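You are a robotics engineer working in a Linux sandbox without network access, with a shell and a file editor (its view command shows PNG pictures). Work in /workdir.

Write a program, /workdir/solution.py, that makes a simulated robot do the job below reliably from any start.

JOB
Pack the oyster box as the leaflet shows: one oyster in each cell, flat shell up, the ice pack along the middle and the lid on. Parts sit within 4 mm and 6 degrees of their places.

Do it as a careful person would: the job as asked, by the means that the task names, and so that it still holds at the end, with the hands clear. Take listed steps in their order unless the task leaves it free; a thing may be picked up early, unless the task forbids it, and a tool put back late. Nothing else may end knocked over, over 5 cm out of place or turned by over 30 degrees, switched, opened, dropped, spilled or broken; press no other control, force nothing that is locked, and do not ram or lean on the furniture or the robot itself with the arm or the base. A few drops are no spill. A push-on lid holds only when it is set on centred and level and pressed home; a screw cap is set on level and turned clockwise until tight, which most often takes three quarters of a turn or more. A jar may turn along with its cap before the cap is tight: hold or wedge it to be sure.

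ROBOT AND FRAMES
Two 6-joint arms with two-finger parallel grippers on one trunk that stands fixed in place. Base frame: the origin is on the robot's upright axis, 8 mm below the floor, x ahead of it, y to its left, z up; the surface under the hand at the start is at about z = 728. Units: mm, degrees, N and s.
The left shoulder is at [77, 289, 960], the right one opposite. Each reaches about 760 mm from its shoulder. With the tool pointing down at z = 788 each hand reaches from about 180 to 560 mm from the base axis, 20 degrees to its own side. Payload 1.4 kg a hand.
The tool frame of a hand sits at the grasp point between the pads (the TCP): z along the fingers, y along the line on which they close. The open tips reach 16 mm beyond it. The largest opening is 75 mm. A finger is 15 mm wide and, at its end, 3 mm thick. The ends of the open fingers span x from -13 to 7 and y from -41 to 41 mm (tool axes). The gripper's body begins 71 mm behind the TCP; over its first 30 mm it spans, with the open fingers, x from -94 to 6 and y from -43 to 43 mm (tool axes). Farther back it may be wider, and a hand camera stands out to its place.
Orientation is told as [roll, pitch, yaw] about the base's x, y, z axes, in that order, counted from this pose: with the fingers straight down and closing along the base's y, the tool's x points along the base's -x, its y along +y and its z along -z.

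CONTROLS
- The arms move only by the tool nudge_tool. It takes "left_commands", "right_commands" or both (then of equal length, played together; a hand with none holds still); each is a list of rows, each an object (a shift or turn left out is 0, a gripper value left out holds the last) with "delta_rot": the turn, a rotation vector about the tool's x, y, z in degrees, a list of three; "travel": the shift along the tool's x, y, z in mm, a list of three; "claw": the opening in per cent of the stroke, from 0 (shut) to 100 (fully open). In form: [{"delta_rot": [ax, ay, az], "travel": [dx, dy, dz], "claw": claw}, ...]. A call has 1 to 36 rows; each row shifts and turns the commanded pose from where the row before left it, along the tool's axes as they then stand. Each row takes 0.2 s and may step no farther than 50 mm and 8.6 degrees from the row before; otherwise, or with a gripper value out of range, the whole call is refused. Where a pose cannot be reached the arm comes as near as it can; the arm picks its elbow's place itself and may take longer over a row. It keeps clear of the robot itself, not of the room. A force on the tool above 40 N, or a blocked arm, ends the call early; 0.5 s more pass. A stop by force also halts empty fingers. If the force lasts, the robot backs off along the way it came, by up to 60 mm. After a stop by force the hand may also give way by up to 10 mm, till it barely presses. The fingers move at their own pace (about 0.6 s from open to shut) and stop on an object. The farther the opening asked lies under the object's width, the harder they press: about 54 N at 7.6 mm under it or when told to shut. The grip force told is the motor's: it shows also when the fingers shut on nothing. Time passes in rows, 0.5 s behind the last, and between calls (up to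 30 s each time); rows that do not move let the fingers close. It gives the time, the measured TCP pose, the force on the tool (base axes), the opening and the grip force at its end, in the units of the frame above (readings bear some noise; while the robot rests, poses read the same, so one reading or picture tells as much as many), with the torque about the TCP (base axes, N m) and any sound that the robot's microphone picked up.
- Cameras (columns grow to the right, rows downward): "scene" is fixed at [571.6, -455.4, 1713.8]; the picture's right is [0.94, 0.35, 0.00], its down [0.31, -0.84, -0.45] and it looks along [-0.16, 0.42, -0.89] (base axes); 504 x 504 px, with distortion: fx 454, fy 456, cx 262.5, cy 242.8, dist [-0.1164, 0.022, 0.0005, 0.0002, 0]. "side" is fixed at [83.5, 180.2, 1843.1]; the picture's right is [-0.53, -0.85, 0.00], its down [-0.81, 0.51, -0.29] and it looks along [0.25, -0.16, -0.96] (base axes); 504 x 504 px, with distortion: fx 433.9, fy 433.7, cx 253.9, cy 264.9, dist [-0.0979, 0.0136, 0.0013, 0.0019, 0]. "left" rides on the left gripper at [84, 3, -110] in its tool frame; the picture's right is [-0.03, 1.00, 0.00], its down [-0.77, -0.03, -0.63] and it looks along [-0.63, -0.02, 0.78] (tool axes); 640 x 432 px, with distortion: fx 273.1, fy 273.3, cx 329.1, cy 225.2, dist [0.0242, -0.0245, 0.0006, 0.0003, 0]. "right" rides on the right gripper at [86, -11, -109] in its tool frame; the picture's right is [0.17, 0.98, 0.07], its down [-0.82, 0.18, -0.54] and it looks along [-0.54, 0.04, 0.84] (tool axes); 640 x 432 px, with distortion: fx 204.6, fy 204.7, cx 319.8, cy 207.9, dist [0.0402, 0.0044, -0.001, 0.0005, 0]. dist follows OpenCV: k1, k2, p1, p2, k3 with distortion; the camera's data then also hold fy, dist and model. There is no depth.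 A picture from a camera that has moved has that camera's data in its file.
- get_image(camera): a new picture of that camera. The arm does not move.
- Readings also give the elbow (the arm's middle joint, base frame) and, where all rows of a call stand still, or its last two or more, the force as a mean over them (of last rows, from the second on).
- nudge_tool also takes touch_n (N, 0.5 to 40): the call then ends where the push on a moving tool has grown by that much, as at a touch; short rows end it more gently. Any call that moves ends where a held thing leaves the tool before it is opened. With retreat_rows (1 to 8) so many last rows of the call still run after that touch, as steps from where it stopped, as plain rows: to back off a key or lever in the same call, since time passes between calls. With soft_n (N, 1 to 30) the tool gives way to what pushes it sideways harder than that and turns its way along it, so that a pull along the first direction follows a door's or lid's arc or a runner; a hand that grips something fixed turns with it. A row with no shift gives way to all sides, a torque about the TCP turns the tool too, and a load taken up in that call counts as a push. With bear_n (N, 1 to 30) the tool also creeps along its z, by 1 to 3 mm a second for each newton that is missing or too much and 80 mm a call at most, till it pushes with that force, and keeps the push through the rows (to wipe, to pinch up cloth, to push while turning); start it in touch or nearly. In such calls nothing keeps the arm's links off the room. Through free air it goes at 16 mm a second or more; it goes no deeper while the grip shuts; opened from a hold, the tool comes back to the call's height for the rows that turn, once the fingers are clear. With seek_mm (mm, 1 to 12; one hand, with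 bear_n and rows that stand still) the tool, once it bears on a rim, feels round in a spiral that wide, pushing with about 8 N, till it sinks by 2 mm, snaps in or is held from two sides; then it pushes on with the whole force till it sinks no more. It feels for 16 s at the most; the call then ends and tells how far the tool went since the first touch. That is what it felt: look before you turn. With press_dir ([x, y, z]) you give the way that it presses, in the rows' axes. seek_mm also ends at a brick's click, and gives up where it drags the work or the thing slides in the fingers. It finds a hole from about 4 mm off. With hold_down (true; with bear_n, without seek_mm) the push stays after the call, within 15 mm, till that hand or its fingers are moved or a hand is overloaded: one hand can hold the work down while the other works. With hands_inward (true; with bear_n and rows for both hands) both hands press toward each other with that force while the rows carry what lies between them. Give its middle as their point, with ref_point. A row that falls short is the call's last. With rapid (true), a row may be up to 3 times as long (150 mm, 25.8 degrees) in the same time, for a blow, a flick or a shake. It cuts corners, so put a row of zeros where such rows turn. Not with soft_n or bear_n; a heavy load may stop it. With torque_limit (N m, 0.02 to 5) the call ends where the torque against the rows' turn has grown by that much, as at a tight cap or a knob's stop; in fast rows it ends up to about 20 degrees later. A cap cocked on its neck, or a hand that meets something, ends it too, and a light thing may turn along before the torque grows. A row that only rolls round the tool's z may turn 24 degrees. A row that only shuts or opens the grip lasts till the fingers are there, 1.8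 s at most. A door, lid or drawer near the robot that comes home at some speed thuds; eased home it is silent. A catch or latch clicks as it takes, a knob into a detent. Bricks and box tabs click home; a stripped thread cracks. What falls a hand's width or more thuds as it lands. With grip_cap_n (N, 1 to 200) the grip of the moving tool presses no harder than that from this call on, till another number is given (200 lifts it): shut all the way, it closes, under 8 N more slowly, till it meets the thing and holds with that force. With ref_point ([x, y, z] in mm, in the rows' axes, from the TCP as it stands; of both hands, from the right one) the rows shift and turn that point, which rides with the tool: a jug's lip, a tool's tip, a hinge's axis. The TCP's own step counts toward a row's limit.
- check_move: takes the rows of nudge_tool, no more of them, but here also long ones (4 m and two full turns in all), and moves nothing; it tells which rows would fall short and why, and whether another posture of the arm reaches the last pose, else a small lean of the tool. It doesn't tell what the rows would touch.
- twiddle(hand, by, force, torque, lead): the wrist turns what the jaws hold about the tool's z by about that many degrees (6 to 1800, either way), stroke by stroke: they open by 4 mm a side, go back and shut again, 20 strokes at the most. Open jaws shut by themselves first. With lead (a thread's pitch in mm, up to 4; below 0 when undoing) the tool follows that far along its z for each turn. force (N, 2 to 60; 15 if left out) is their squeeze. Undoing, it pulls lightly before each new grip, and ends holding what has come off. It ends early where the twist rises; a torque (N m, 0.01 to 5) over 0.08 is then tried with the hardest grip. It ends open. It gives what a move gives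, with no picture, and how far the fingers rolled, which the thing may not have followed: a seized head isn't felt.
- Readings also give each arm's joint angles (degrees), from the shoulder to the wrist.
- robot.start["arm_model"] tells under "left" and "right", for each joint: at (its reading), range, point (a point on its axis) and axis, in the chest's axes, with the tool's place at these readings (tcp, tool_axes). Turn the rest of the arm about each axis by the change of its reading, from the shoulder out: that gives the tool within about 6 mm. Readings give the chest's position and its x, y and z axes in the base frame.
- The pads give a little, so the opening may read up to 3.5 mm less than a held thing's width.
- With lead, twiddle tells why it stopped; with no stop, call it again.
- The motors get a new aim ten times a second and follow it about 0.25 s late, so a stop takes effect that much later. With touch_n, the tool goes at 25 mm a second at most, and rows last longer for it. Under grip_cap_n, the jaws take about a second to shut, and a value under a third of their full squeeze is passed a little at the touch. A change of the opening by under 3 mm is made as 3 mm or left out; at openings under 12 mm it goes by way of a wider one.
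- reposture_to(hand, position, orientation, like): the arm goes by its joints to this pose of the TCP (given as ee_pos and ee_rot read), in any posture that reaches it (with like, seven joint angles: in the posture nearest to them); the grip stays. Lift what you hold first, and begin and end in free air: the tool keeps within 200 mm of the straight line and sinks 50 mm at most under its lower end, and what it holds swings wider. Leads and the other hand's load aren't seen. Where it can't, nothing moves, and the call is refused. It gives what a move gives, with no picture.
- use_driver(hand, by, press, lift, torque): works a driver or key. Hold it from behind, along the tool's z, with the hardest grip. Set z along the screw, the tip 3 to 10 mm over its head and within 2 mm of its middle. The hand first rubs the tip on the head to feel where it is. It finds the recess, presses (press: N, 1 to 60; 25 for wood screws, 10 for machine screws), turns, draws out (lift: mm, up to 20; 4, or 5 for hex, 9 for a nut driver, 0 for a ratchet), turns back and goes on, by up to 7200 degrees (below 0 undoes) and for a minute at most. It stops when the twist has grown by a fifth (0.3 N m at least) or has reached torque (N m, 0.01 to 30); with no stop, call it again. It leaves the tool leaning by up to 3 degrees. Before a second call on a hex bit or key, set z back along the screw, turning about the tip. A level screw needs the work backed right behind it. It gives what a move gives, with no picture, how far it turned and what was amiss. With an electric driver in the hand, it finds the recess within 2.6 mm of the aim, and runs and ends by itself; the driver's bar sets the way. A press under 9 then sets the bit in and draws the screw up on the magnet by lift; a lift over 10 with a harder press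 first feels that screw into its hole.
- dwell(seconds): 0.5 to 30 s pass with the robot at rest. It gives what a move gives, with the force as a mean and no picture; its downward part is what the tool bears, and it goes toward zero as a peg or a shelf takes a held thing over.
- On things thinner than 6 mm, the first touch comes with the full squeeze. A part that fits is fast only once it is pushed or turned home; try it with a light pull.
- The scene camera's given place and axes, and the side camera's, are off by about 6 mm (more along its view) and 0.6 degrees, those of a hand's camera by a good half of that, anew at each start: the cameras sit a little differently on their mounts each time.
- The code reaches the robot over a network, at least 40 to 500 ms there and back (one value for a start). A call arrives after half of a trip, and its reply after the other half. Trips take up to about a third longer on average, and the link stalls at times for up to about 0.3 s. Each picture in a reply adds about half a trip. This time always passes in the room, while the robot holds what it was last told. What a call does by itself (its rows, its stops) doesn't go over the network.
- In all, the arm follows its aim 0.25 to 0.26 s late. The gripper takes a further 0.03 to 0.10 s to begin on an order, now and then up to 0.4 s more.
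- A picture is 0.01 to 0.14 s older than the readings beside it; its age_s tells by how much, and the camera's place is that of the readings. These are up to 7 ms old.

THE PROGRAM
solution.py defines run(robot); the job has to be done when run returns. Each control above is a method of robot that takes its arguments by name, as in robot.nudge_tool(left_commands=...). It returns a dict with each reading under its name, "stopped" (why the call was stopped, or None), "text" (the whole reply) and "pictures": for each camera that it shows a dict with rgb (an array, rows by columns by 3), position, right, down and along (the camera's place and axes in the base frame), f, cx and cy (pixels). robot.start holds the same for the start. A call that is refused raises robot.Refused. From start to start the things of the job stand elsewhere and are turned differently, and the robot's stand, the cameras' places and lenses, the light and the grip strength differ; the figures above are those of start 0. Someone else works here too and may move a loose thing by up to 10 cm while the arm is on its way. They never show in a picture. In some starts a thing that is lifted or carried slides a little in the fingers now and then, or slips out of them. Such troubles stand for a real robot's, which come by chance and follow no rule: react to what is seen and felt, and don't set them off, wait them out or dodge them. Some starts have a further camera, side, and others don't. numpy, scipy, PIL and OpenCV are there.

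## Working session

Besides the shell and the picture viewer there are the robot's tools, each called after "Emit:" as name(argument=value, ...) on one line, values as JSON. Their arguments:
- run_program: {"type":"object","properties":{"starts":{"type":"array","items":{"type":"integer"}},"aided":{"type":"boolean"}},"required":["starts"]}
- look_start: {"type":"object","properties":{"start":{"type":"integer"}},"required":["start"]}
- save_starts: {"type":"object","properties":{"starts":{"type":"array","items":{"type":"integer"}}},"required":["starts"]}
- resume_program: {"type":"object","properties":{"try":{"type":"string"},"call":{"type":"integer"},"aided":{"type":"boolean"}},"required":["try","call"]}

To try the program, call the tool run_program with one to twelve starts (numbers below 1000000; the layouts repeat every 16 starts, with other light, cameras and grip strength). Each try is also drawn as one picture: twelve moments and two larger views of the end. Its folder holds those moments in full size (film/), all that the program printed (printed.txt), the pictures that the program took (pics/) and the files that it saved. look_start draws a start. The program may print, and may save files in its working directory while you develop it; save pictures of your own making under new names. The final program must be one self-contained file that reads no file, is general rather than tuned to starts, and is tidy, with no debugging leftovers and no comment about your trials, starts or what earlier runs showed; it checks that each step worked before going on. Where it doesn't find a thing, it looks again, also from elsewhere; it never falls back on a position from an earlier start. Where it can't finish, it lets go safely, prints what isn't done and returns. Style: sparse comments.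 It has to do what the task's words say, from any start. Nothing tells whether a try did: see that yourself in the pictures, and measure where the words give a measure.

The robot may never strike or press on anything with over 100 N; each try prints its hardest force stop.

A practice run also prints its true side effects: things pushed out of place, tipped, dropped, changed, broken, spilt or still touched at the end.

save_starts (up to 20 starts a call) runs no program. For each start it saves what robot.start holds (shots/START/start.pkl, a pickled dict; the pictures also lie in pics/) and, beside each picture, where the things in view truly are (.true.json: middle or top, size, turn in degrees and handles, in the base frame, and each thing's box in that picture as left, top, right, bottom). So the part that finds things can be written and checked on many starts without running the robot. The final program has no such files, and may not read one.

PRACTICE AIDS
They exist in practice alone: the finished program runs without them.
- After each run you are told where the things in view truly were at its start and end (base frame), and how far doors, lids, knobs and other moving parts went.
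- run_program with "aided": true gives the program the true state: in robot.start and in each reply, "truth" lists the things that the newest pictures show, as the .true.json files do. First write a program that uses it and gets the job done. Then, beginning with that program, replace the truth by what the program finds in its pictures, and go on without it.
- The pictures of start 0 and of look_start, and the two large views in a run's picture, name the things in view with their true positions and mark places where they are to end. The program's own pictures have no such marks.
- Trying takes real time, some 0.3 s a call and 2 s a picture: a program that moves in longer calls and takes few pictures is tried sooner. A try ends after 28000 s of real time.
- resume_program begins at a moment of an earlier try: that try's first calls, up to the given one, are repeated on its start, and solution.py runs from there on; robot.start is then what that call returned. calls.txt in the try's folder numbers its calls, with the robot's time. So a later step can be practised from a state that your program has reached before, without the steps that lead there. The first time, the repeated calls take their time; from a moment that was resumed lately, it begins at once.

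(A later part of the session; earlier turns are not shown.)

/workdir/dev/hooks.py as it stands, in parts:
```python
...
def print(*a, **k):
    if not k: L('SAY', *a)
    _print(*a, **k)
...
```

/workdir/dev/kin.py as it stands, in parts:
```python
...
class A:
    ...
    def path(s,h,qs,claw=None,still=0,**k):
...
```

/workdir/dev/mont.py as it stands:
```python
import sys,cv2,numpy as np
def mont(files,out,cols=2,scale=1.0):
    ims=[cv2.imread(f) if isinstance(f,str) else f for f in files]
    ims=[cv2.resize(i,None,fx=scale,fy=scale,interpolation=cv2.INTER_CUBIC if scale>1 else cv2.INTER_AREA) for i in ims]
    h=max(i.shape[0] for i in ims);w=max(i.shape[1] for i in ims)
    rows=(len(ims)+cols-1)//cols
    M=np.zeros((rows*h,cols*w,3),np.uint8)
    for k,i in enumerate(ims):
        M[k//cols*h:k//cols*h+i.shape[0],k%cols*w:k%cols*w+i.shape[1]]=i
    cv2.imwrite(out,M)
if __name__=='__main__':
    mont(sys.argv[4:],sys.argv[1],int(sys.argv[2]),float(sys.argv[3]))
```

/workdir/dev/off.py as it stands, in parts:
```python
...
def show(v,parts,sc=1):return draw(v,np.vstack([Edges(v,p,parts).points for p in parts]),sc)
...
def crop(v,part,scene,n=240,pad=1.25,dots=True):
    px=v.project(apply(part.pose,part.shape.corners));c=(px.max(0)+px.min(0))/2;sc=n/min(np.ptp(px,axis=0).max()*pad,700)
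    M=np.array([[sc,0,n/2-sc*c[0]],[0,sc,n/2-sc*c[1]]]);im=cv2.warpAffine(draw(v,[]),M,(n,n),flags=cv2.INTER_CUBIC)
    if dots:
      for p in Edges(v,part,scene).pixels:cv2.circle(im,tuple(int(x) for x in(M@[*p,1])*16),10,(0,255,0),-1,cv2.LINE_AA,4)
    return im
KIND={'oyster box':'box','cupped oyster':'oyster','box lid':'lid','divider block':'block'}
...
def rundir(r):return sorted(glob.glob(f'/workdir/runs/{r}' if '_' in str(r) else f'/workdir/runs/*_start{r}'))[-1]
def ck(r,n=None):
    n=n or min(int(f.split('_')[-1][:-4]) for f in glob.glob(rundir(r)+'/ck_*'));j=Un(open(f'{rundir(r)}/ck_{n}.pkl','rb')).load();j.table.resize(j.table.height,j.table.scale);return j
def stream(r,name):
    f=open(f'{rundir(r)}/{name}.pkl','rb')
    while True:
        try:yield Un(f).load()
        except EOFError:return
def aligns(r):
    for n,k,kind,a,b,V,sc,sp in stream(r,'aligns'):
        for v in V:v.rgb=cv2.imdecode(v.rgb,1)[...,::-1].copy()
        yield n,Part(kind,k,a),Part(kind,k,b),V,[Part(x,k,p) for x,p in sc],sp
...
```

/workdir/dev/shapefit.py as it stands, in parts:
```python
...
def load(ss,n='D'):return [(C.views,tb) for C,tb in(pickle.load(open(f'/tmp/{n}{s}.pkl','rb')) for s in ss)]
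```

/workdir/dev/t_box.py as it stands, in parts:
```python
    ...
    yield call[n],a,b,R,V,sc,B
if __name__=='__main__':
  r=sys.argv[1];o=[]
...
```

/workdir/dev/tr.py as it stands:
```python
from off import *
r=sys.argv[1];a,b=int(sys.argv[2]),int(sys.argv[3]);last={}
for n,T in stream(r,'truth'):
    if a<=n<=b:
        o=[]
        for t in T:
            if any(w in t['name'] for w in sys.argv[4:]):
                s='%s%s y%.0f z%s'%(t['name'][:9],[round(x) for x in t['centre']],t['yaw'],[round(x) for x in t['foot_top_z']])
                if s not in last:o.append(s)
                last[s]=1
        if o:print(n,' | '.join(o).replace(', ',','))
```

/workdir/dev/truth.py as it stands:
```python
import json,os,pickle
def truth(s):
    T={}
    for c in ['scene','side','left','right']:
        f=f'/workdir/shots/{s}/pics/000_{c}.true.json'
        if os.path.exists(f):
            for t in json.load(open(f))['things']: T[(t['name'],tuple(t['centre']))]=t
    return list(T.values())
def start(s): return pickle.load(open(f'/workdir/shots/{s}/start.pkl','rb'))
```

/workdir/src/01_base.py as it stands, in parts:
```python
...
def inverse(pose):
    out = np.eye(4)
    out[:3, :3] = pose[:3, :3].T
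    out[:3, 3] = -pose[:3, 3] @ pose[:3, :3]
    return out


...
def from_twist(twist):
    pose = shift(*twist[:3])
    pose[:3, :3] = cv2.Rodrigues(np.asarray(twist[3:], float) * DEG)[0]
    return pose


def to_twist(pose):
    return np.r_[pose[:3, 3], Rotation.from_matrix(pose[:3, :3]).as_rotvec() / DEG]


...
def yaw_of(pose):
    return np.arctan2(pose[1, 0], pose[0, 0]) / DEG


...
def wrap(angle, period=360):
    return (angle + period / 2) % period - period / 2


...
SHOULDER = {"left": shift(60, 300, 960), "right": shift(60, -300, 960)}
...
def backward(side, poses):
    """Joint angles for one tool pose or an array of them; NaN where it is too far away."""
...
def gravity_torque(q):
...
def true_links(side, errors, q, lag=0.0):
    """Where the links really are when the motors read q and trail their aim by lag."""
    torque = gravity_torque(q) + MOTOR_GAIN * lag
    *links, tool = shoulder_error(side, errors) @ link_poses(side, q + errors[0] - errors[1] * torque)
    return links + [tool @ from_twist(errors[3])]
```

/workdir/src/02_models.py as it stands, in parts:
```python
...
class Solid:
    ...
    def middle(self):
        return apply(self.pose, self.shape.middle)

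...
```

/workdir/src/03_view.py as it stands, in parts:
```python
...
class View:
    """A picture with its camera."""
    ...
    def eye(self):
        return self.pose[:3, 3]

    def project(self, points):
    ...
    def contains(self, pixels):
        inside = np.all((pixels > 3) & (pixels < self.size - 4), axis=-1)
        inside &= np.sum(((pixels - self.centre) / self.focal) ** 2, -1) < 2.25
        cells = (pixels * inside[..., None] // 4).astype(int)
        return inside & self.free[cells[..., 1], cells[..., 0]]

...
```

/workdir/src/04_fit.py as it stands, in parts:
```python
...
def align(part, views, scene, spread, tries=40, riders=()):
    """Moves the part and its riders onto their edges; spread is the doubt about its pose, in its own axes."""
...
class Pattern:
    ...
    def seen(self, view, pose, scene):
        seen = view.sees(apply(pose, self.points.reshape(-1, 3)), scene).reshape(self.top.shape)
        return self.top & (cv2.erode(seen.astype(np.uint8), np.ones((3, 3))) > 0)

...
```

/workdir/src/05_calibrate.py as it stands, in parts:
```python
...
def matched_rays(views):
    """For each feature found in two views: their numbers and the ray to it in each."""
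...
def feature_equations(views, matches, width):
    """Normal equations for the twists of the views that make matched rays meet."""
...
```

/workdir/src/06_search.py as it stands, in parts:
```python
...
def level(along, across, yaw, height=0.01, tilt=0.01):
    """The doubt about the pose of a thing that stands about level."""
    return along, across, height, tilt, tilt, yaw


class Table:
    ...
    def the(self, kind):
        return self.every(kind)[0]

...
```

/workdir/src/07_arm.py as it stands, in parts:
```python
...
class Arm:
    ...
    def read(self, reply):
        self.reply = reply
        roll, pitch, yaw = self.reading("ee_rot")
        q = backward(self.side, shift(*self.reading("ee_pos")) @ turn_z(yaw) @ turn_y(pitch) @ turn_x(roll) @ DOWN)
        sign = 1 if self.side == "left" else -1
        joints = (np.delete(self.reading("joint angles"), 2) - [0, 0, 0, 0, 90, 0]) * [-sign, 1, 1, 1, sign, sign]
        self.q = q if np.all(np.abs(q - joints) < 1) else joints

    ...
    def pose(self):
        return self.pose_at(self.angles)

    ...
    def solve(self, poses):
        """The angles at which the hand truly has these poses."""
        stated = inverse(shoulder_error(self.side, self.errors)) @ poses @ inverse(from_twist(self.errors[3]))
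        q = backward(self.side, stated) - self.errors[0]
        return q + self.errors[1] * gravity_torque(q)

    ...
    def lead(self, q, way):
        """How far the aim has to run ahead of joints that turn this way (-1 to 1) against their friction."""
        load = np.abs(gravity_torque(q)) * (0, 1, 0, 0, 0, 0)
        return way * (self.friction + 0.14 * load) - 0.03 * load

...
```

```bash
cd /workdir/dev; export OMP_NUM_THREADS=1 OPENBLAS_NUM_THREADS=1; sed -n 165,240p ../src/01_base.py; python3 - <<'E'
from off import *
for n in (480,483,496,498,519):
    j=ck('020_start44',n)
    for a in j.arms: print(n,a.side,a.q,a.lag,a.friction)
for n,a,b,V,sc,sp in aligns('020_start44'):
    if n in(175,176):print(V[0].q,V[0].lag,V[0].pose[:3,3],a.pose[:3,3],yaw_of(a.pose))
E
grep -E "^(481|482|483) " ../runs/020_start44/texts.txt | cut -c1-1200; python3 tr.py 020_start44 470 500 "ice pack"
```

```text
# ---------------------------------------------------------------- arm kinematics

DOWN = np.diag([-1.0, 1.0, -1.0, 1.0])
SHOULDER = {"left": shift(60, 300, 960), "right": shift(60, -300, 960)}
UPPER_ARM, FOREARM, WRIST_DROP = 264.0, (245.0, 60.0), 74.0
FLANGE_TO_TOOL = shift(-44, 0, -166.3) @ DOWN
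JOINT_LOW = np.array([-135, -75, 28, -85, -84, -114.0])
JOINT_HIGH = np.array([135, 112, 165, 85, 84, 114.0])
MOTOR_GAIN = np.array([80, 80, 80, 10, 10, 10]) * DEG
STROKE = 75.0


def link_poses(side, q):
    """Frames of the upper arm, forearm, wrist and tool."""
    upper = SHOULDER[side] @ turn_z(q[0]) @ shift(20) @ turn_y(q[1])
    fore = upper @ shift(z=UPPER_ARM) @ turn_y(q[2] - 90)
    wrist = fore @ shift(FOREARM[0], 0, FOREARM[1]) @ turn_y(q[3] - 90)
    return np.array([upper, fore, wrist, wrist @ shift(z=-WRIST_DROP) @ turn_x(q[4]) @ turn_z(q[5]) @ FLANGE_TO_TOOL])


def forward(side, q):
    return link_poses(side, q)[-1]


def backward(side, poses):
    """Joint angles for one tool pose or an array of them; NaN where it is too far away."""
    flange = inverse(SHOULDER[side]) @ poses @ inverse(FLANGE_TO_TOOL)
    x, y, z = np.moveaxis(flange[..., :3, :], (-2, -1), (0, 1))
    heading = np.arctan2(y[3], x[3])
    x, y = np.cos(heading) * x + np.sin(heading) * y, np.cos(heading) * y - np.sin(heading) * x
    pitch = np.arctan2(x[2], z[2])
    out, up = x[3] + WRIST_DROP * np.sin(pitch) - 20, z[3] + WRIST_DROP * np.cos(pitch)
    fore = np.hypot(*FOREARM)
    cosine = (out ** 2 + up ** 2 - UPPER_ARM ** 2 - fore ** 2) / (2 * UPPER_ARM * fore)
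    bend = np.arccos(np.where(np.abs(cosine) <= 1, cosine, np.nan))
    shoulder = np.arctan2(out, up) - np.arctan2(fore * np.sin(bend), UPPER_ARM + fore * cosine)
    elbow = bend + np.arctan2(FOREARM[1], FOREARM[0])
    return np.stack([heading, shoulder, elbow, pitch + np.pi - shoulder - elbow,
                     -np.arcsin(np.clip(y[2], -1, 1)), np.arctan2(y[0], y[1])], -1) / DEG


def joint_room(q):
    """Degrees to the nearest joint limit; negative where the arm cannot go."""
    return np.nan_to_num(np.minimum(q - JOINT_LOW, JOINT_HIGH - q).min(-1), nan=-99)


def gravity_torque(q):
    shoulder, fore, pitch = np.moveaxis(np.cumsum(q[..., 1:4], -1) - (0, 14, 180), -1, 0) * DEG
    roll = q[..., 4] * DEG
    wrist = (0.9 + 0.6 * np.cos(roll)) * np.sin(pitch) - 0.1 * np.cos(pitch)
    elbow = wrist - 4.9 * np.sin(fore)
    none = np.zeros_like(roll)
    return np.stack([none, elbow - 8.4 * np.sin(shoulder), elbow, wrist, 0.6 * np.sin(roll) * np.cos(pitch), none], -1)


# Rows: joint zero errors, give per N m, error at the shoulder, error at the tool.
ERROR_MEAN = np.array([[0] * 6, [0.32, 0.045, 0.03, 0.55, 0.6, 0.55], [0] * 6, [0] * 6])
ERROR_SPREAD = np.array([[1, 0.7, 0.7, 3, 1.5, 3], [0.08, 0.03, 0.04, 0.15, 0.2, 0.15],
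                         [12, 8, 12, 1.2, 1.2, 0.5], [5, 3, 5, 0.4, 0.4, 0.4]])


def shoulder_error(side, errors):
    return SHOULDER[side] @ from_twist(errors[2]) @ inverse(SHOULDER[side])


def true_links(side, errors, q, lag=0.0):
    """Where the links really are when the motors read q and trail their aim by lag."""
    torque = gravity_torque(q) + MOTOR_GAIN * lag
    *links, tool = shoulder_error(side, errors) @ link_poses(side, q + errors[0] - errors[1] * torque)
    return links + [tool @ from_twist(errors[3])]
480 left [ -9.51  10.37 124.62  45.65  -1.53  10.76] [-0.06 -0.02 -0.16  0.05  0.08  0.01] [0.6  0.03 0.84 0.68 0.69 0.49]
480 right [-34.67   9.89  90.23  70.18  -0.47  -0.42] [-0.09 -0.18 -0.15 -0.17  0.27  0.14] [0.67 0.1  0.75 0.71 0.63 0.54]
483 left [35.11  9.99 90.07 69.94 -0.02 -0.11] [-0.05 -0.21 -0.02  0.01 -0.01  0.04] [0.59 0.03 0.84 0.68 0.69 0.49]
483 right [ 3.41 67.86 43.33 55.89 34.61 85.99] [ 0.02 -0.61  0.05 -0.26  0.38 -0.09] [0.68 0.09 0.76 0.71 0.66 0.54]
496 left [34.92  9.65 90.47 69.88 -0.22 -0.12] [ 0.1  -0.08 -0.13 -0.06  0.16  0.07] [0.6  0.06 0.87 0.69 0.69 0.51]
496 right [17.65 44.22 76.89 26.44 -0.27 36.72] [-0.08 -0.48 -0.04 -0.13  0.13 -0.05] [0.68 0.12 0.74 0.74 0.66 0.52]
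498 left [34.92  9.65 90.47 69.88 -0.22 -0.12] [ 0.1  -0.08 -0.13 -0.06  0.16  0.07] [0.6  0.06 0.87 0.69 0.69 0.51]
498 right [ 3.5  67.83 43.22 55.89 34.69 85.58] [ 0.01 -0.38 -0.24 -0.12  0.28  0.03] [0.67 0.1  0.74 0.74 0.68 0.53]
519 left [34.91 10.04 90.12 70.04  0.03  0.19] [ 0.02 -0.25 -0.09 -0.05  0.01 -0.09] [0.61 0.07 0.89 0.68 0.72 0.52]
519 right [14.17 40.18 85.4  24.87 18.58 35.96] [-0.08 -0.32  0.01 -0.35  0.08 -0.03] [0.63 0.12 0.78 0.71 0.71 0.57]
[ 3.41 67.86 43.33 55.89 34.61 85.99] [ 0.02 -0.61  0.05 -0.26  0.38 -0.09] [ 602.37 -342.86  835.78] [ 610.57 -186.67  733.38] 87.81657247633837
[ 3.5  67.83 43.22 55.89 34.69 85.58] [ 0.01 -0.38 -0.24 -0.12  0.28  0.03] [ 602.04 -341.79  836.46] [ 610.29 -186.08  733.38] 87.62636044374909
481 nudge_tool {'left_commands': 18} real 3.1 time_s: 1366.1 | left_ee_pos: [318.4, 481.7, 992.0] | left_ee_rot: [0.0, -10.0, 35.0] | left_contact_force: [-3.0, -2.3, -2.9] | left_ft_torque: [0.02, 0.0, -0.01] | left_finger_gap: 74.8 | left_gripper_force: 0.0 | left_joint angles: [-35.1, 10.0, 0.0, 90.1, 70.0, 89.9, -0.1] | left_elbow: [113.8, 337.9, 1220.0] | right_ee_pos: [317.9, -479.4, 991.7] | right_ee_rot: [-0.4, -9.7, -35.1] | right_contact_force: [1.5, -0.9, -1.4] | right_ft_torque: [0.02, -0.03, -0.05] | right_finger_gap: 74.5 | right_gripper_force: 0.0 | right_joint angles: [-34.7, 9.9, 0.0, 90.2, 70.2, 90.4, 0.4] | right_elbow: [114.0, -337.1, 1220.0] | left joints allow a turn about the tool's z of: [120.0, -120.0] | chest position: [0.1, 0.0, 960.0] | chest axes: [[1.0, 0.0, 0.0], [0.0, 1.0, 0.0], [0.0, 0.0, 1.0]]
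482 nudge_tool {'right_commands': 33} real 3.7 time_s: 1373.6 | left_ee_pos: [318.5, 481.6, 992.0] | left_ee_rot: [-0.1, -10.0, 35.0] | left_contact_force: [-1.2, -1.3, -0.8] | left_ft_torque: [0.01, -0.01, 0.0] | left_finger_gap: 74.8 | left_gripper_force: 0.1 | left_joint angles: [-35.1, 10.0, 0.0, 90.1, 70.0, 89.9, -0.1] | left_elbow: [113.8, 337.9, 1220.0] | right_ee_pos: [620.4, -208.2, 796.6] | right_ee_rot: [-13.1, -34.7, 97.5] | right_contact_force: [10.0, -0.5, -0.4] | right_ft_torque: [-0.05, 0.03, -0.02] | right_finger_gap: 74.5 | right_gripper_force: 0.2 | right_joint angles: [3.4, 67.9, 0.0, 43.3, 55.8, 55.3, -86.0] | right_elbow: [323.9, -284.2, 1059.0] | right joints allow a turn about the tool's z of: [20.0, -30.0] | chest position: [0.1, 0.0, 960.0] | chest axes: [[1.0, 0.0, 0.0], [0.0, 1.0, 0.0], [0.0, 0.0, 1.0]]
483 get_image {'camera': 'right'} real 0.6 taken
471 ice pack[621,-183,738] y88 z[729,746]
```

```bash
cd /workdir/dev; export OMP_NUM_THREADS=1 OPENBLAS_NUM_THREADS=1; cat > cal_chk.py <<'E'
"""where each fit puts the thing, against the truth"""
from off import *
r=sys.argv[1];kinds=sys.argv[2].split(',');TT=dict(stream(r,'truth'))
import re
call={int(m[2]):int(m[1]) for m in re.finditer(r'(?m)^(\d+) t\d+ +align#(\d+)',open(rundir(r)+'/out.txt').read())}
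last=None;seen={}
for n,a,b,V,sc,sp in aligns(r):
    for m in sorted(TT):
        if m<=call[n]:
            for t in TT[m]:
                if t['name']!='cupped oyster':seen[t['name']]=t
    if a.kind not in kinds:continue
    v=V[0]
    if last is not None and np.abs(v.q-last).max()<8:continue
    last=v.q
    ts=[t for t in [*TT.get(call[n],[]),*seen.values()] if KIND.get(t['name'],t['name'])==a.kind]
    if not ts:continue
    t=min(ts,key=lambda t:np.hypot(*(b.pose[:2,3]-t['centre'][:2])))
    print(n,a.kind,'L' if v.focal[0]>240 else 'R',v.q.round(),(b.pose[:2,3]-t['centre'][:2]).round(1),'%.1f'%wrap(yaw_of(b.pose)-t['yaw'],90))
E
python3 cal_chk.py 020_start44 "box,oyster,ice pack"
```

```text
3 box R [-12.  14. 121.  44. -11. -77.] [-7.2 -2.2] -0.1
9 box R [-11.  19. 125.  34. -11. -78.] [-8.2 -2.7] -0.9
17 box R [ -2.   4. 133.  29.  -0.   2.] [-9.3 -1. ] -0.8
20 box R [ -2.   6. 138.  21.  -0.   3.] [-6.3  0.1] -0.7
26 box R [ -1.  16. 140.  10.  -1.   3.] [-7.  -0.2] -0.7
31 box R [-17.   7. 130.  30.   3.  18.] [-7.7 -0.8] -0.4
34 box R [-18.  11. 134.  21.   5.  19.] [-7.2 -1.3] -0.4
40 box R [-18.  20. 136.  11.   4.  19.] [-6.9 -1.4] -0.6
43 oyster R [-39.  63.  47.  69.   5.  35.] [-6.7 -2.5] -0.6
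45 box R [  4.  25. 108.  43.   3.  -3.] [-7.  -0.5] -0.5
48 box R [  3.  33. 112.  31.   4.  -3.] [-7.4 -1.2] -0.7
54 box R [  3.  23. 108.  44.   6.  -3.] [-7. -1.] -0.4
56 oyster R [-56.  60.  53.  55.   6.  29.] [-7.3 -2.1] -0.5
58 box R [ -7.  17. 118.  30.   2.   8.] [-7.9 -2.2] -0.4
61 box R [ -7.  28. 119.  22.   1.   8.] [-7.2 -1.9] -0.3
70 box R [ -7.  19. 112.  37.   1.   8.] [-7.5 -2.4] -0.5
72 oyster R [ 37.  34. 100.  41.   1. -65.] [-10.  -0.] -0.6
74 oyster R [ 58.  34. 101.  39.   1.  65.] [-8.5  0.7] 0.1
81 oyster R [-50.  46.  80.  56.  -6. -11.] [-7.4 -2.9] 0.0
83 box R [-22.  16. 122.  42.  -5.  23.] [-6.9 -2. ] -0.4
86 box R [-22.  26. 126.  29.  -5.  23.] [-6.5 -2.4] -0.5
92 box R [-22.  15. 119.  46.  -5.  23.] [-7.2 -0.8] -0.4
94 oyster R [31. 50. 71. 49.  2. 23.] [ 0.5 29.9] 3.9
97 oyster R [-46.  61.  52.  72.  -2.  80.] [-7.1  0.2] -0.1
99 box R [  4.  11. 129.  42.   2.  -4.] [-7.  -1.5] -0.7
102 box R [  3.  21. 133.  27.   4.  -2.] [-6.6 -1.4] -0.7
117 box R [  3.   8. 127.  45.   5.  -1.] [-7.2 -1.5] -0.1
119 oyster R [  9.  19. 124.  33.   1. -72.] [-10.8  -0.1] 0.1
121 oyster R [ 58.  35. 101.  39.   1.  65.] [-7.3 -0.9] 0.3
128 oyster R [-50.  46.  79.  56.  -6. -11.] [-7.6 -2.6] -0.8
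130 box R [-15.  34.  95.  51.  -5.  17.] [-7.6 -2.5] -0.2
133 box R [-16.  40. 101.  39.  -5.  17.] [-7.5 -3.8] -0.5
142 box R [-16.  32.  94.  54.  -5.  17.] [-6.8 -1.9] -0.8
144 oyster R [ 16.  44.  82.  45.  -2. -24.] [-9.8 -2.8] -0.6
146 oyster R [ 53.  35. 100.  35.   3.  29.] [-9.  -0.8] 0.5
153 oyster R [-55.  43.  85.  53.  -2. -47.] [-9.1 -3.1] 0.0
155 box R [-10.  12. 126.  43.  -1.  11.] [-6.8 -2.4] -0.8
158 box R [ -9.  22. 131.  29.  -2.  10.] [-7. -2.] -0.7
173 box R [-10.  10. 125.  46.  -2.  11.] [-7.5 -1.7] -0.7
175 ice pack R [ 3. 68. 43. 56. 35. 86.] [-10.2 -10.7] -0.9
```

```bash
cd /workdir/dev; export OMP_NUM_THREADS=1 OPENBLAS_NUM_THREADS=1; python3 - <<'E'
from off import *
j=ck('020_start44',483)
for n,a,b,V,sc,sp in aligns('020_start44'):
    if n==175:cv2.imwrite('/workdir/v/a.png',show(V[0],j.table.parts,1.5))
for m,tt in stream('020_start44','truth'):
    if 480<m<540:print(m,[(t['centre'],t['yaw']) for t in tt if t['name']=='ice pack'])
E
```

```text
483 [([621.0, -183.0, 738.0], 88.0)]
486 [([621.0, -183.0, 738.0], 88.0)]
490 [([621.0, -183.0, 738.0], 88.0)]
494 [([621.0, -183.0, 738.0], 88.0)]
496 [([621.0, -183.0, 738.0], 88.0)]
498 [([621.0, -183.0, 738.0], 88.0)]
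502 [([621.0, -183.0, 738.0], 88.0)]
505 [([621.0, -183.0, 738.0], 88.0)]
507 [([621.0, -183.0, 738.0], 88.0)]
509 [([621.0, -183.0, 738.0], 88.0)]
512 [([621.0, -183.0, 738.0], 88.0)]
515 [([621.0, -183.0, 738.0], 88.0)]
517 [([621.0, -183.0, 738.0], 88.0)]
519 [([621.0, -183.0, 738.0], 88.0)]
521 [([621.0, -183.0, 738.0], 88.0)]
525 [([621.0, -183.0, 738.0], 88.0)]
529 [([621.0, -183.0, 738.0], 88.0)]
531 [([621.0, -183.0, 738.0], 88.0)]
533 [([621.0, -183.0, 738.0], 88.0)]
535 [([621.0, -183.0, 738.0], 88.0)]
537 [([621.0, -183.0, 738.0], 88.0)]
539 [([621.0, -183.0, 738.0], 88.0)]
```

View /workdir/v/a.png

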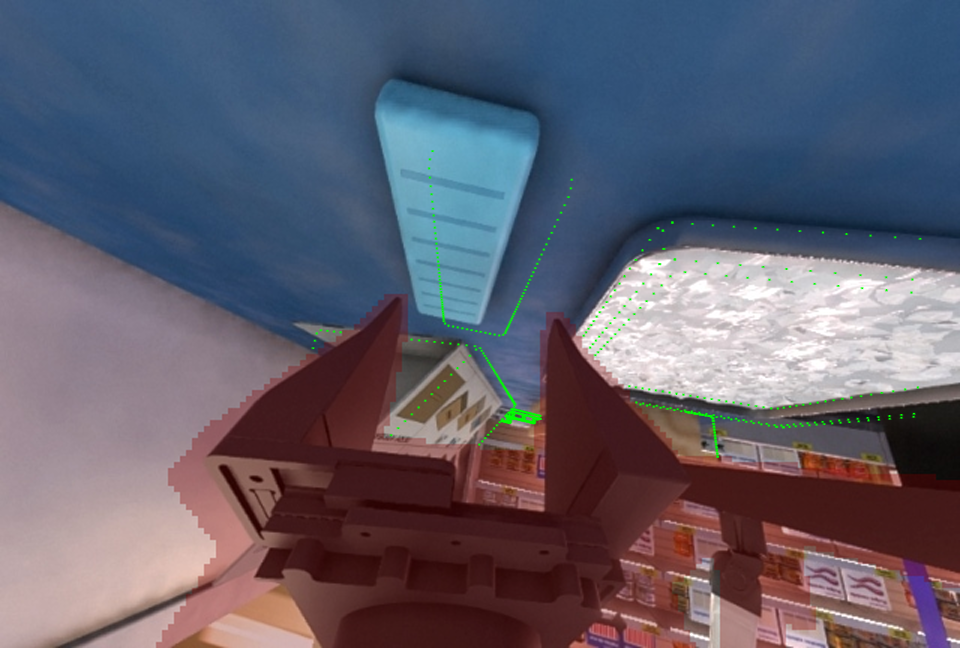

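```bash
cd /workdir/dev; export OMP_NUM_THREADS=1 OPENBLAS_NUM_THREADS=1; ls ../runs/020_start44/pics | wc -l; ls ../runs/020_start44/pics | tail -8; cat ../runs/020_start44/pics/$(ls ../runs/020_start44/pics | grep json | grep -v true| tail -1); grep -c get_image ../runs/020_start44/texts.txt; tail -3 ../runs/020_start44/calls.txt
```

```text
434
717_right.json
717_right.png
719_right.json
719_right.png
722_right.json
722_right.png
726_left.json
726_left.png
{"position": [470.0, 139.6, 886.5], "right": [0.4596, 0.7377, -0.4946], "down": [0.512, 0.235, 0.8262], "along": [0.7257, -0.6329, -0.2697], "f": 207.1, "cx": 318.7, "cy": 217.3, "fy": 207.3, "dist": [0.018, 0.0028, 0.0001, 0.0003, 0], "model": "radial", "age_s": 0.032}213
668 2027.4 s nudge_tool
669 2027.7 s get_image
670 2035.1 s nudge_tool
```

```bash
cd /workdir/dev; export OMP_NUM_THREADS=1 OPENBLAS_NUM_THREADS=1; cat > res.py <<'E'
"""residual of the calibrated kinematics for every picture of a run (features only)"""
from off import *
import json
def pics(r,j,lo=0,hi=9999):
    out=[]
    for f in sorted(glob.glob(rundir(r)+'/pics/*.png')):
        n,side=os.path.basename(f)[:-4].split('_');n=int(n)
        if side not in SHOULDER or not lo<=n<=hi or n==0:continue
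        d=json.load(open(f[:-4]+'.json'));d['rgb']=cv2.imread(f)[...,::-1];v=View(d);a=j.arms[side=='right']
        v.q=backward(side,v.pose@inverse(a.stated_mount));v.arm=a;v.lag=a.lead(v.q,0);v.rgb=cv2.transform(v.rgb,a.gains);v.free=a.lens.free;v.n=n
        v.pose=true_links(side,a.errors,v.q,v.lag)[-1]@a.mount;out.append(v)
    return out
if __name__=='__main__':
    r=sys.argv[1];j=ck(r);V=pics(r,j);S=V[:35];X=[v for v in V if v.n>=int(sys.argv[2])][:int(sys.argv[3])]
    V=S+X;P0=[v.pose for v in V];M=matched_rays(V)
    for w in (30,20,12,8,4,2,1,1,1):
        A,b=feature_equations(V,M,w)
        now=np.concatenate([to_twist(inverse(p)@v.pose) for p,v in zip(P0,V)]);sp=np.r_[np.tile(np.repeat([.5,.1],3),len(S)),np.tile(np.repeat([10,4],3),len(X))]
        d=np.linalg.solve(A+np.diag(sp**-2.),b-now/sp**2).reshape(-1,6)
        for v,t in zip(V,d):v.pose=v.pose@from_twist(t)
    for k,(v,p) in enumerate(zip(V,P0)):
        if k<35:continue
        t=to_twist(inverse(p)@v.pose);a=v.arm
        J=np.array([to_twist(inverse(p)@true_links(a.side,a.errors,v.q+.01*e,v.lag)[-1]@a.mount)*100 for e in np.eye(6)]).T
        W=np.repeat([.3,5],3);dq=np.linalg.solve((J.T*W**2)@J+np.eye(6)*.3,J.T*W**2@t)
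        print(v.n,a.side[0],((M[0]==k)|(M[1]==k)).sum(),v.q.round(),'g',gravity_torque(v.q)[3:5],t.round(1),dq.round(1))
E
python3 res.py 020_start44 510 26
```

```text
512 l 46 [-10.  24. 132.  24.  -2.  11.] g [-0.1  -0.02] [-0.8 -0.3  0.9  0.2  0.1 -0.1] [-0.1  0.3 -0.1  0.   0.   0.2]
516 l 43 [ -9.  24. 132.  24.  -2.  10.] g [-0.1  -0.02] [-1.5  0.6  0.7  0.4  0.2 -0. ] [-0.2  0.4 -0.3  0.3  0.1  0.3]
520 l 55 [ -9.  24. 132.  25.  -2.  11.] g [-0.09 -0.02] [-0.8  0.   1.   0.2  0.1 -0.1] [-0.   0.4 -0.2  0.1 -0.   0.2]
524 l 54 [ -9.  24. 132.  25.  -2.  11.] g [-0.08 -0.02] [-1.4  0.3  0.3  0.2  0.2  0.1] [-0.2  0.2 -0.2  0.2  0.2  0.3]
530 l 314 [-10.  10. 125.  46.  -2.  11.] g [-0.08 -0.02] [-1.   0.6  0.2  0.   0.2 -0. ] [-0.1  0.1 -0.2  0.1  0.1  0.2]
533 r 27 [ 3. 68. 43. 56. 35. 86.] g [-0.41  0.33] [ 5.8  0.9  1.4 -0.   2.1 -1.2] [ 0.3 -0.8  1.8  0.2 -0.1  2.5]
536 r 157 [58. 53. 61. 33. 21. 22.] g [-0.87  0.18] [ 1.7  0.6  0.6  0.1 -0.3 -0.1] [ 0.2 -0.1  0.  -0.1 -0.4 -0.3]
540 l 612 [ 15.   5. 125.  37.  -6. -29.] g [-0.43 -0.06] [ 0.2  0.7 -0.6  0.   0.1 -0. ] [ 0.1 -0.1 -0.1  0.2  0.   0. ]
544 r 314 [ 19.  37.  86.  24.   2. 103.] g [-0.92  0.02] [ 3.1 -5.   1.9 -0.2 -0.1  0. ] [-0.4  0.4  0.2 -0.6  0.4  0.3]
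546 r 35 [18. 44. 77. 26. -0. 37.] g [-0.89 -0.  ] [-1.9 -1.2 -1.4  0.3  0.3  0.2] [-0.3  0.1 -0.1  0.5  0.2  0.2]
548 r 42 [ 4. 68. 43. 56. 35. 86.] g [-0.41  0.33] [ 5.5  1.6  3.  -0.8  2.6  0.8] [ 0.4 -0.4  1.   2.3  0.7  2. ]
553 l 516 [-22.  16. 124.  34.  30.  -3.] g [-0.23  0.3 ] [-1.   0.2  0.1  0.   0.3 -0. ] [-0.1  0.1 -0.   0.   0.2  0.3]
556 r 239 [ 60.   3. 126.   5. -10. -33.] g [-1.15 -0.07] [-0.3 -0.6  1.  -0.2  0.2  0.1] [-0.1  0.1  0.1 -0.4  0.2  0.1]
558 r 308 [ 21.  41.  88.  15.   3. 106.] g [-0.96  0.02] [ 9.2 -4.4 -2.8 -0.3 -1.4 -0. ] [-1.  -0.5  1.4 -1.8  1.2  0.1]
560 r 124 [13. 51. 64. 37. 16. 81.] g [-0.78  0.15] [ 2.4  1.9  2.5 -0.6  0.3  0.1] [ 0.3 -0.3  0.5  0.   0.5 -0.1]
563 r 14 [ 15.  39.  86.  32. -27. -64.] g [-0.64 -0.25] [ 0.9  1.3  0.5  0.4 -0.1  0.9] [-0.3 -0.1  0.1 -0.3  0.6 -0.5]
566 r 108 [ 26.  66.  41.  44. -16.  71.] g [-0.8  -0.15] [10.6  2.7 -1.2 -1.9  0.2 -0.1] [ 0.5 -1.3  2.  -0.9  1.7 -0.2]
568 r 86 [ 11.  39.  98.   2.  23. 103.] g [-1.02  0.18] [ 1.9  0.3 -1.9  0.4 -0.5  0.2] [-0.2 -0.1  0.3 -0.5 -0.2 -0.4]
570 r 70 [14. 40. 85. 25. 19. 36.] g [-0.81  0.17] [-1.1 -0.2 -3.   0.2 -0.1  0.1] [-0.3 -0.2  0.1  0.3 -0.   0.2]
572 r 301 [66. 43. 78. 18. -5. 20.] g [-1.05 -0.04] [-0.6  0.4  0.7 -0.   0.   0. ] [-0.   0.1 -0.2  0.1  0.1  0. ]
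577 l 564 [ 23.  18. 118.  43. -18. -27.] g [-0.12 -0.18] [-0.3  0.7 -0.4  0.2 -0.  -0. ] [-0.   0.  -0.1  0.2  0.1  0. ]
581 r 132 [11. 45. 76. 31. 21. 93.] g [-0.78  0.19] [ 2.3  0.7 -0.4 -0.2 -0.7 -0. ] [-0.1 -0.4  0.6 -0.8  0.3 -0.5]
583 r 62 [ 5. 57. 54. 37. 30. 82.] g [-0.82  0.26] [ 1.5  1.5  4.7 -0.3  1.   0.1] [ 0.5 -0.   0.2  0.6  0.2  0.4]
585 r 318 [22. 58. 51. 49. -2. 93.] g [-0.65 -0.01] [11.2  4.9  1.5 -0.8 -0.7 -0.9] [ 0.3 -1.6  2.7 -1.9  0.9  0. ]
587 r 75 [ 4. 55. 59. 49. 34. 58.] g [-0.51  0.32] [ 7.  -2.2  2.9 -0.2  0.9 -0.2] [ 0.5 -0.6  1.5 -0.6  0.4  0.4]
589 r 197 [24. 53. 56. 39. -9. 81.] g [-0.86 -0.08] [ 5.  -4.3  2.9 -1.1  0.4  0.2] [-0.3 -0.1  0.9 -0.4  1.3  0.3]
```

```bash
cd /workdir/dev; export OMP_NUM_THREADS=1 OPENBLAS_NUM_THREADS=1; cat > /tmp/a.py <<'E'
import sys;sys.path.insert(0,'/workdir/dev')
from res import *
r='020_start44';j=ck(r,483);V=pics(r,j);X=[v for v in V if v.n>=530 and v.arm.side=='right'][:20]
ims=[crop(v,j.table.the('ice pack'),j.table.parts,250,1.4) for v in [v for v in V[:35] if v.arm.side=='right' and v.contains(v.project(j.table.the('ice pack').corners)).all()][-10:]+X[:10]]
mont(ims,'/workdir/v/a.png',5)
print([ (v.n,v.q.round()) for v in X[:10]])
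E
python3 /tmp/a.py
```

```text
[(533, array([ 3., 68., 43., 56., 35., 86.])), (536, array([58., 53., 61., 33., 21., 22.])), (544, array([ 19.,  37.,  86.,  24.,   2., 103.])), (546, array([18., 44., 77., 26., -0., 37.])), (548, array([ 4., 68., 43., 56., 35., 86.])), (556, array([ 60.,   3., 126.,   5., -10., -33.])), (558, array([ 21.,  41.,  88.,  15.,   3., 106.])), (560, array([13., 51., 64., 37., 16., 81.])), (563, array([ 15.,  39.,  86.,  32., -27., -64.])), (566, array([ 26.,  66.,  41.,  44., -16.,  71.]))]/workdir/dev/off.py:27: RuntimeWarning: divide by zero encountered in scalar divide
  px=v.project(apply(part.pose,part.shape.corners));c=(px.max(0)+px.min(0))/2;sc=n/min(np.ptp(px,axis=0).max()*pad,700)
```

View /workdir/v/a.png

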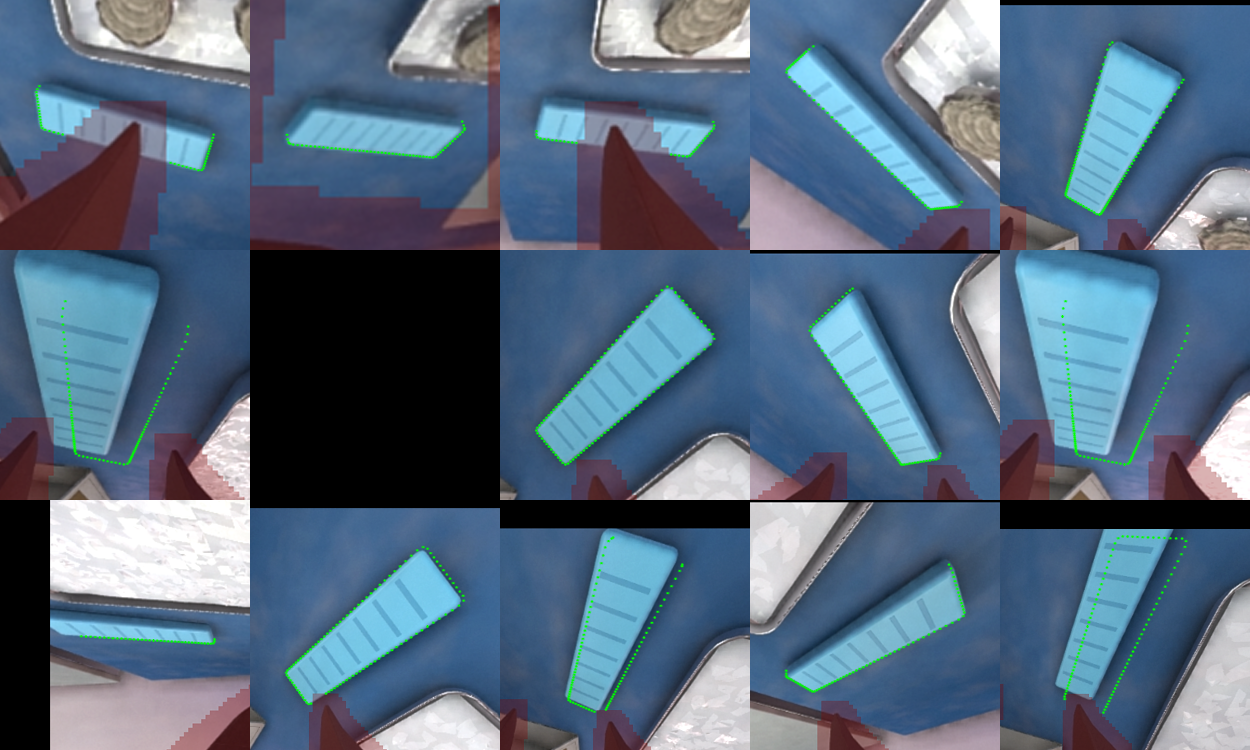

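```bash
cd /workdir/dev; export OMP_NUM_THREADS=1 OPENBLAS_NUM_THREADS=1; cat > /tmp/a.py <<'E'
import sys;sys.path.insert(0,'/workdir/dev')
from res import *
r='020_start44';j=ck(r);V=pics(r,j);X=[v for v in V if v.n>=530 and v.arm.side=='right'][:20]
t=j.table;ice=t.the('ice pack')
print('mount',to_twist(inverse(j.arms[1].stated_mount)@j.arms[1].mount))
for v in V[24:35]:print(v.arm.side[0],v.q.round(),v.eye.round())
X=[v for v in X if v.contains(v.project(ice.middle[None]))[0]]
for v in X:
    tw=copy(ice);f=align(tw,[v],[],level(12,12,2,8,.01),300);print(v.n,v.q.round(),v.eye.round(),'%.2f'%f.share,(tw.pose-ice.pose)[:3,3].round(1))
E
python3 /tmp/a.py
```

```text
mount [ 1.76 -1.41 -0.8   0.18  0.07  0.03]
l [ 32.  39.  86.  38.  15. 110.] [542. 474. 933.]
l [30. 40. 81. 40. 22. 93.] [527. 460. 918.]
l [ 28.  32.  98.  48.  22. 107.] [473. 415. 898.]
r [30. 37. 92. 51. 37. 67.] [ 394. -179.  882.]
r [ 32.   3. 136.   3.  -5.  27.] [ 282. -241.  912.]
r [ 26.   8. 130.  18.   4. -17.] [ 223. -182.  920.]
r [ 29.  55.  61.  46.  13. -62.] [404.  26. 945.]
r [ 35.  45.  73.  44. -21. -80.] [397.  47. 910.]
r [ 20.  32.  95.  35. -23. -92.] [447. -62. 916.]
r [23. 62. 49. 44. -3. 93.] [ 627. -209.  941.]
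r [ 7. 42. 79. 29. 26. 90.] [ 584. -325.  914.]
533 [ 3. 68. 43. 56. 35. 86.] [ 602. -343.  836.] 0.97 [ 17.7 -15.1   0.4]
544 [ 19.  37.  86.  24.   2. 103.] [ 585. -249.  986.] 0.98 [-0.1  0.1 -0.9]
546 [18. 44. 77. 26. -0. 37.] [ 486. -247.  912.] 0.97 [ 1.1  0.8 -1.1]
548 [ 4. 68. 43. 56. 35. 86.] [ 602. -342.  836.] 0.97 [ 17.5 -14.6   0.1]
556 [ 60.   3. 126.   5. -10. -33.] [158. -33. 939.] 0.94 [-0.5 -2.8 -0. ]
558 [ 21.  41.  88.  15.   3. 106.] [ 595. -230.  952.] 0.98 [-0.2  1.5 -0.7]
560 [13. 51. 64. 37. 16. 81.] [ 594. -291.  916.] 0.98 [ 5.4 -3.  -1. ]
563 [ 15.  39.  86.  32. -27. -64.] [ 457. -116.  889.] 0.96 [-0.3  1.1  0.2]
566 [ 26.  66.  41.  44. -16.  71.] [ 588. -198.  945.] 0.80 [15.5  5.   2.1]
568 [ 11.  39.  98.   2.  23. 103.] [ 595. -295.  899.] 0.98 [ 0.2  1.5 -1.4]
570 [14. 40. 85. 25. 19. 36.] [ 462. -256.  889.] 0.97 [ 0.8  1.2 -1.3]
581 [11. 45. 76. 31. 21. 93.] [ 595. -297.  917.] 0.98 [ 0.7  1.  -1.4]
583 [ 5. 57. 54. 37. 30. 82.] [ 628. -338.  897.] 0.98 [10.9 -7.6 -0.5]
585 [22. 58. 51. 49. -2. 93.] [ 614. -221.  957.] 0.98 [10.5 -8.4  0.3]
587 [ 4. 55. 59. 49. 34. 58.] [ 526. -323.  878.] 0.96 [10.8 -4.1 -2.2]
589 [24. 53. 56. 39. -9. 81.] [ 590. -216.  981.] 0.98 [ 6.  -5.1 -0.5]
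591 [10. 48. 74. 27. 25. 88.] [ 603. -302.  893.] 0.98 [ 1.9  1.5 -1.4]
599 [ 61.  35.  83.  36.  -7. -58.] [182. 101. 955.] 0.89 [ 0.6 -0.2 -1.2]
```

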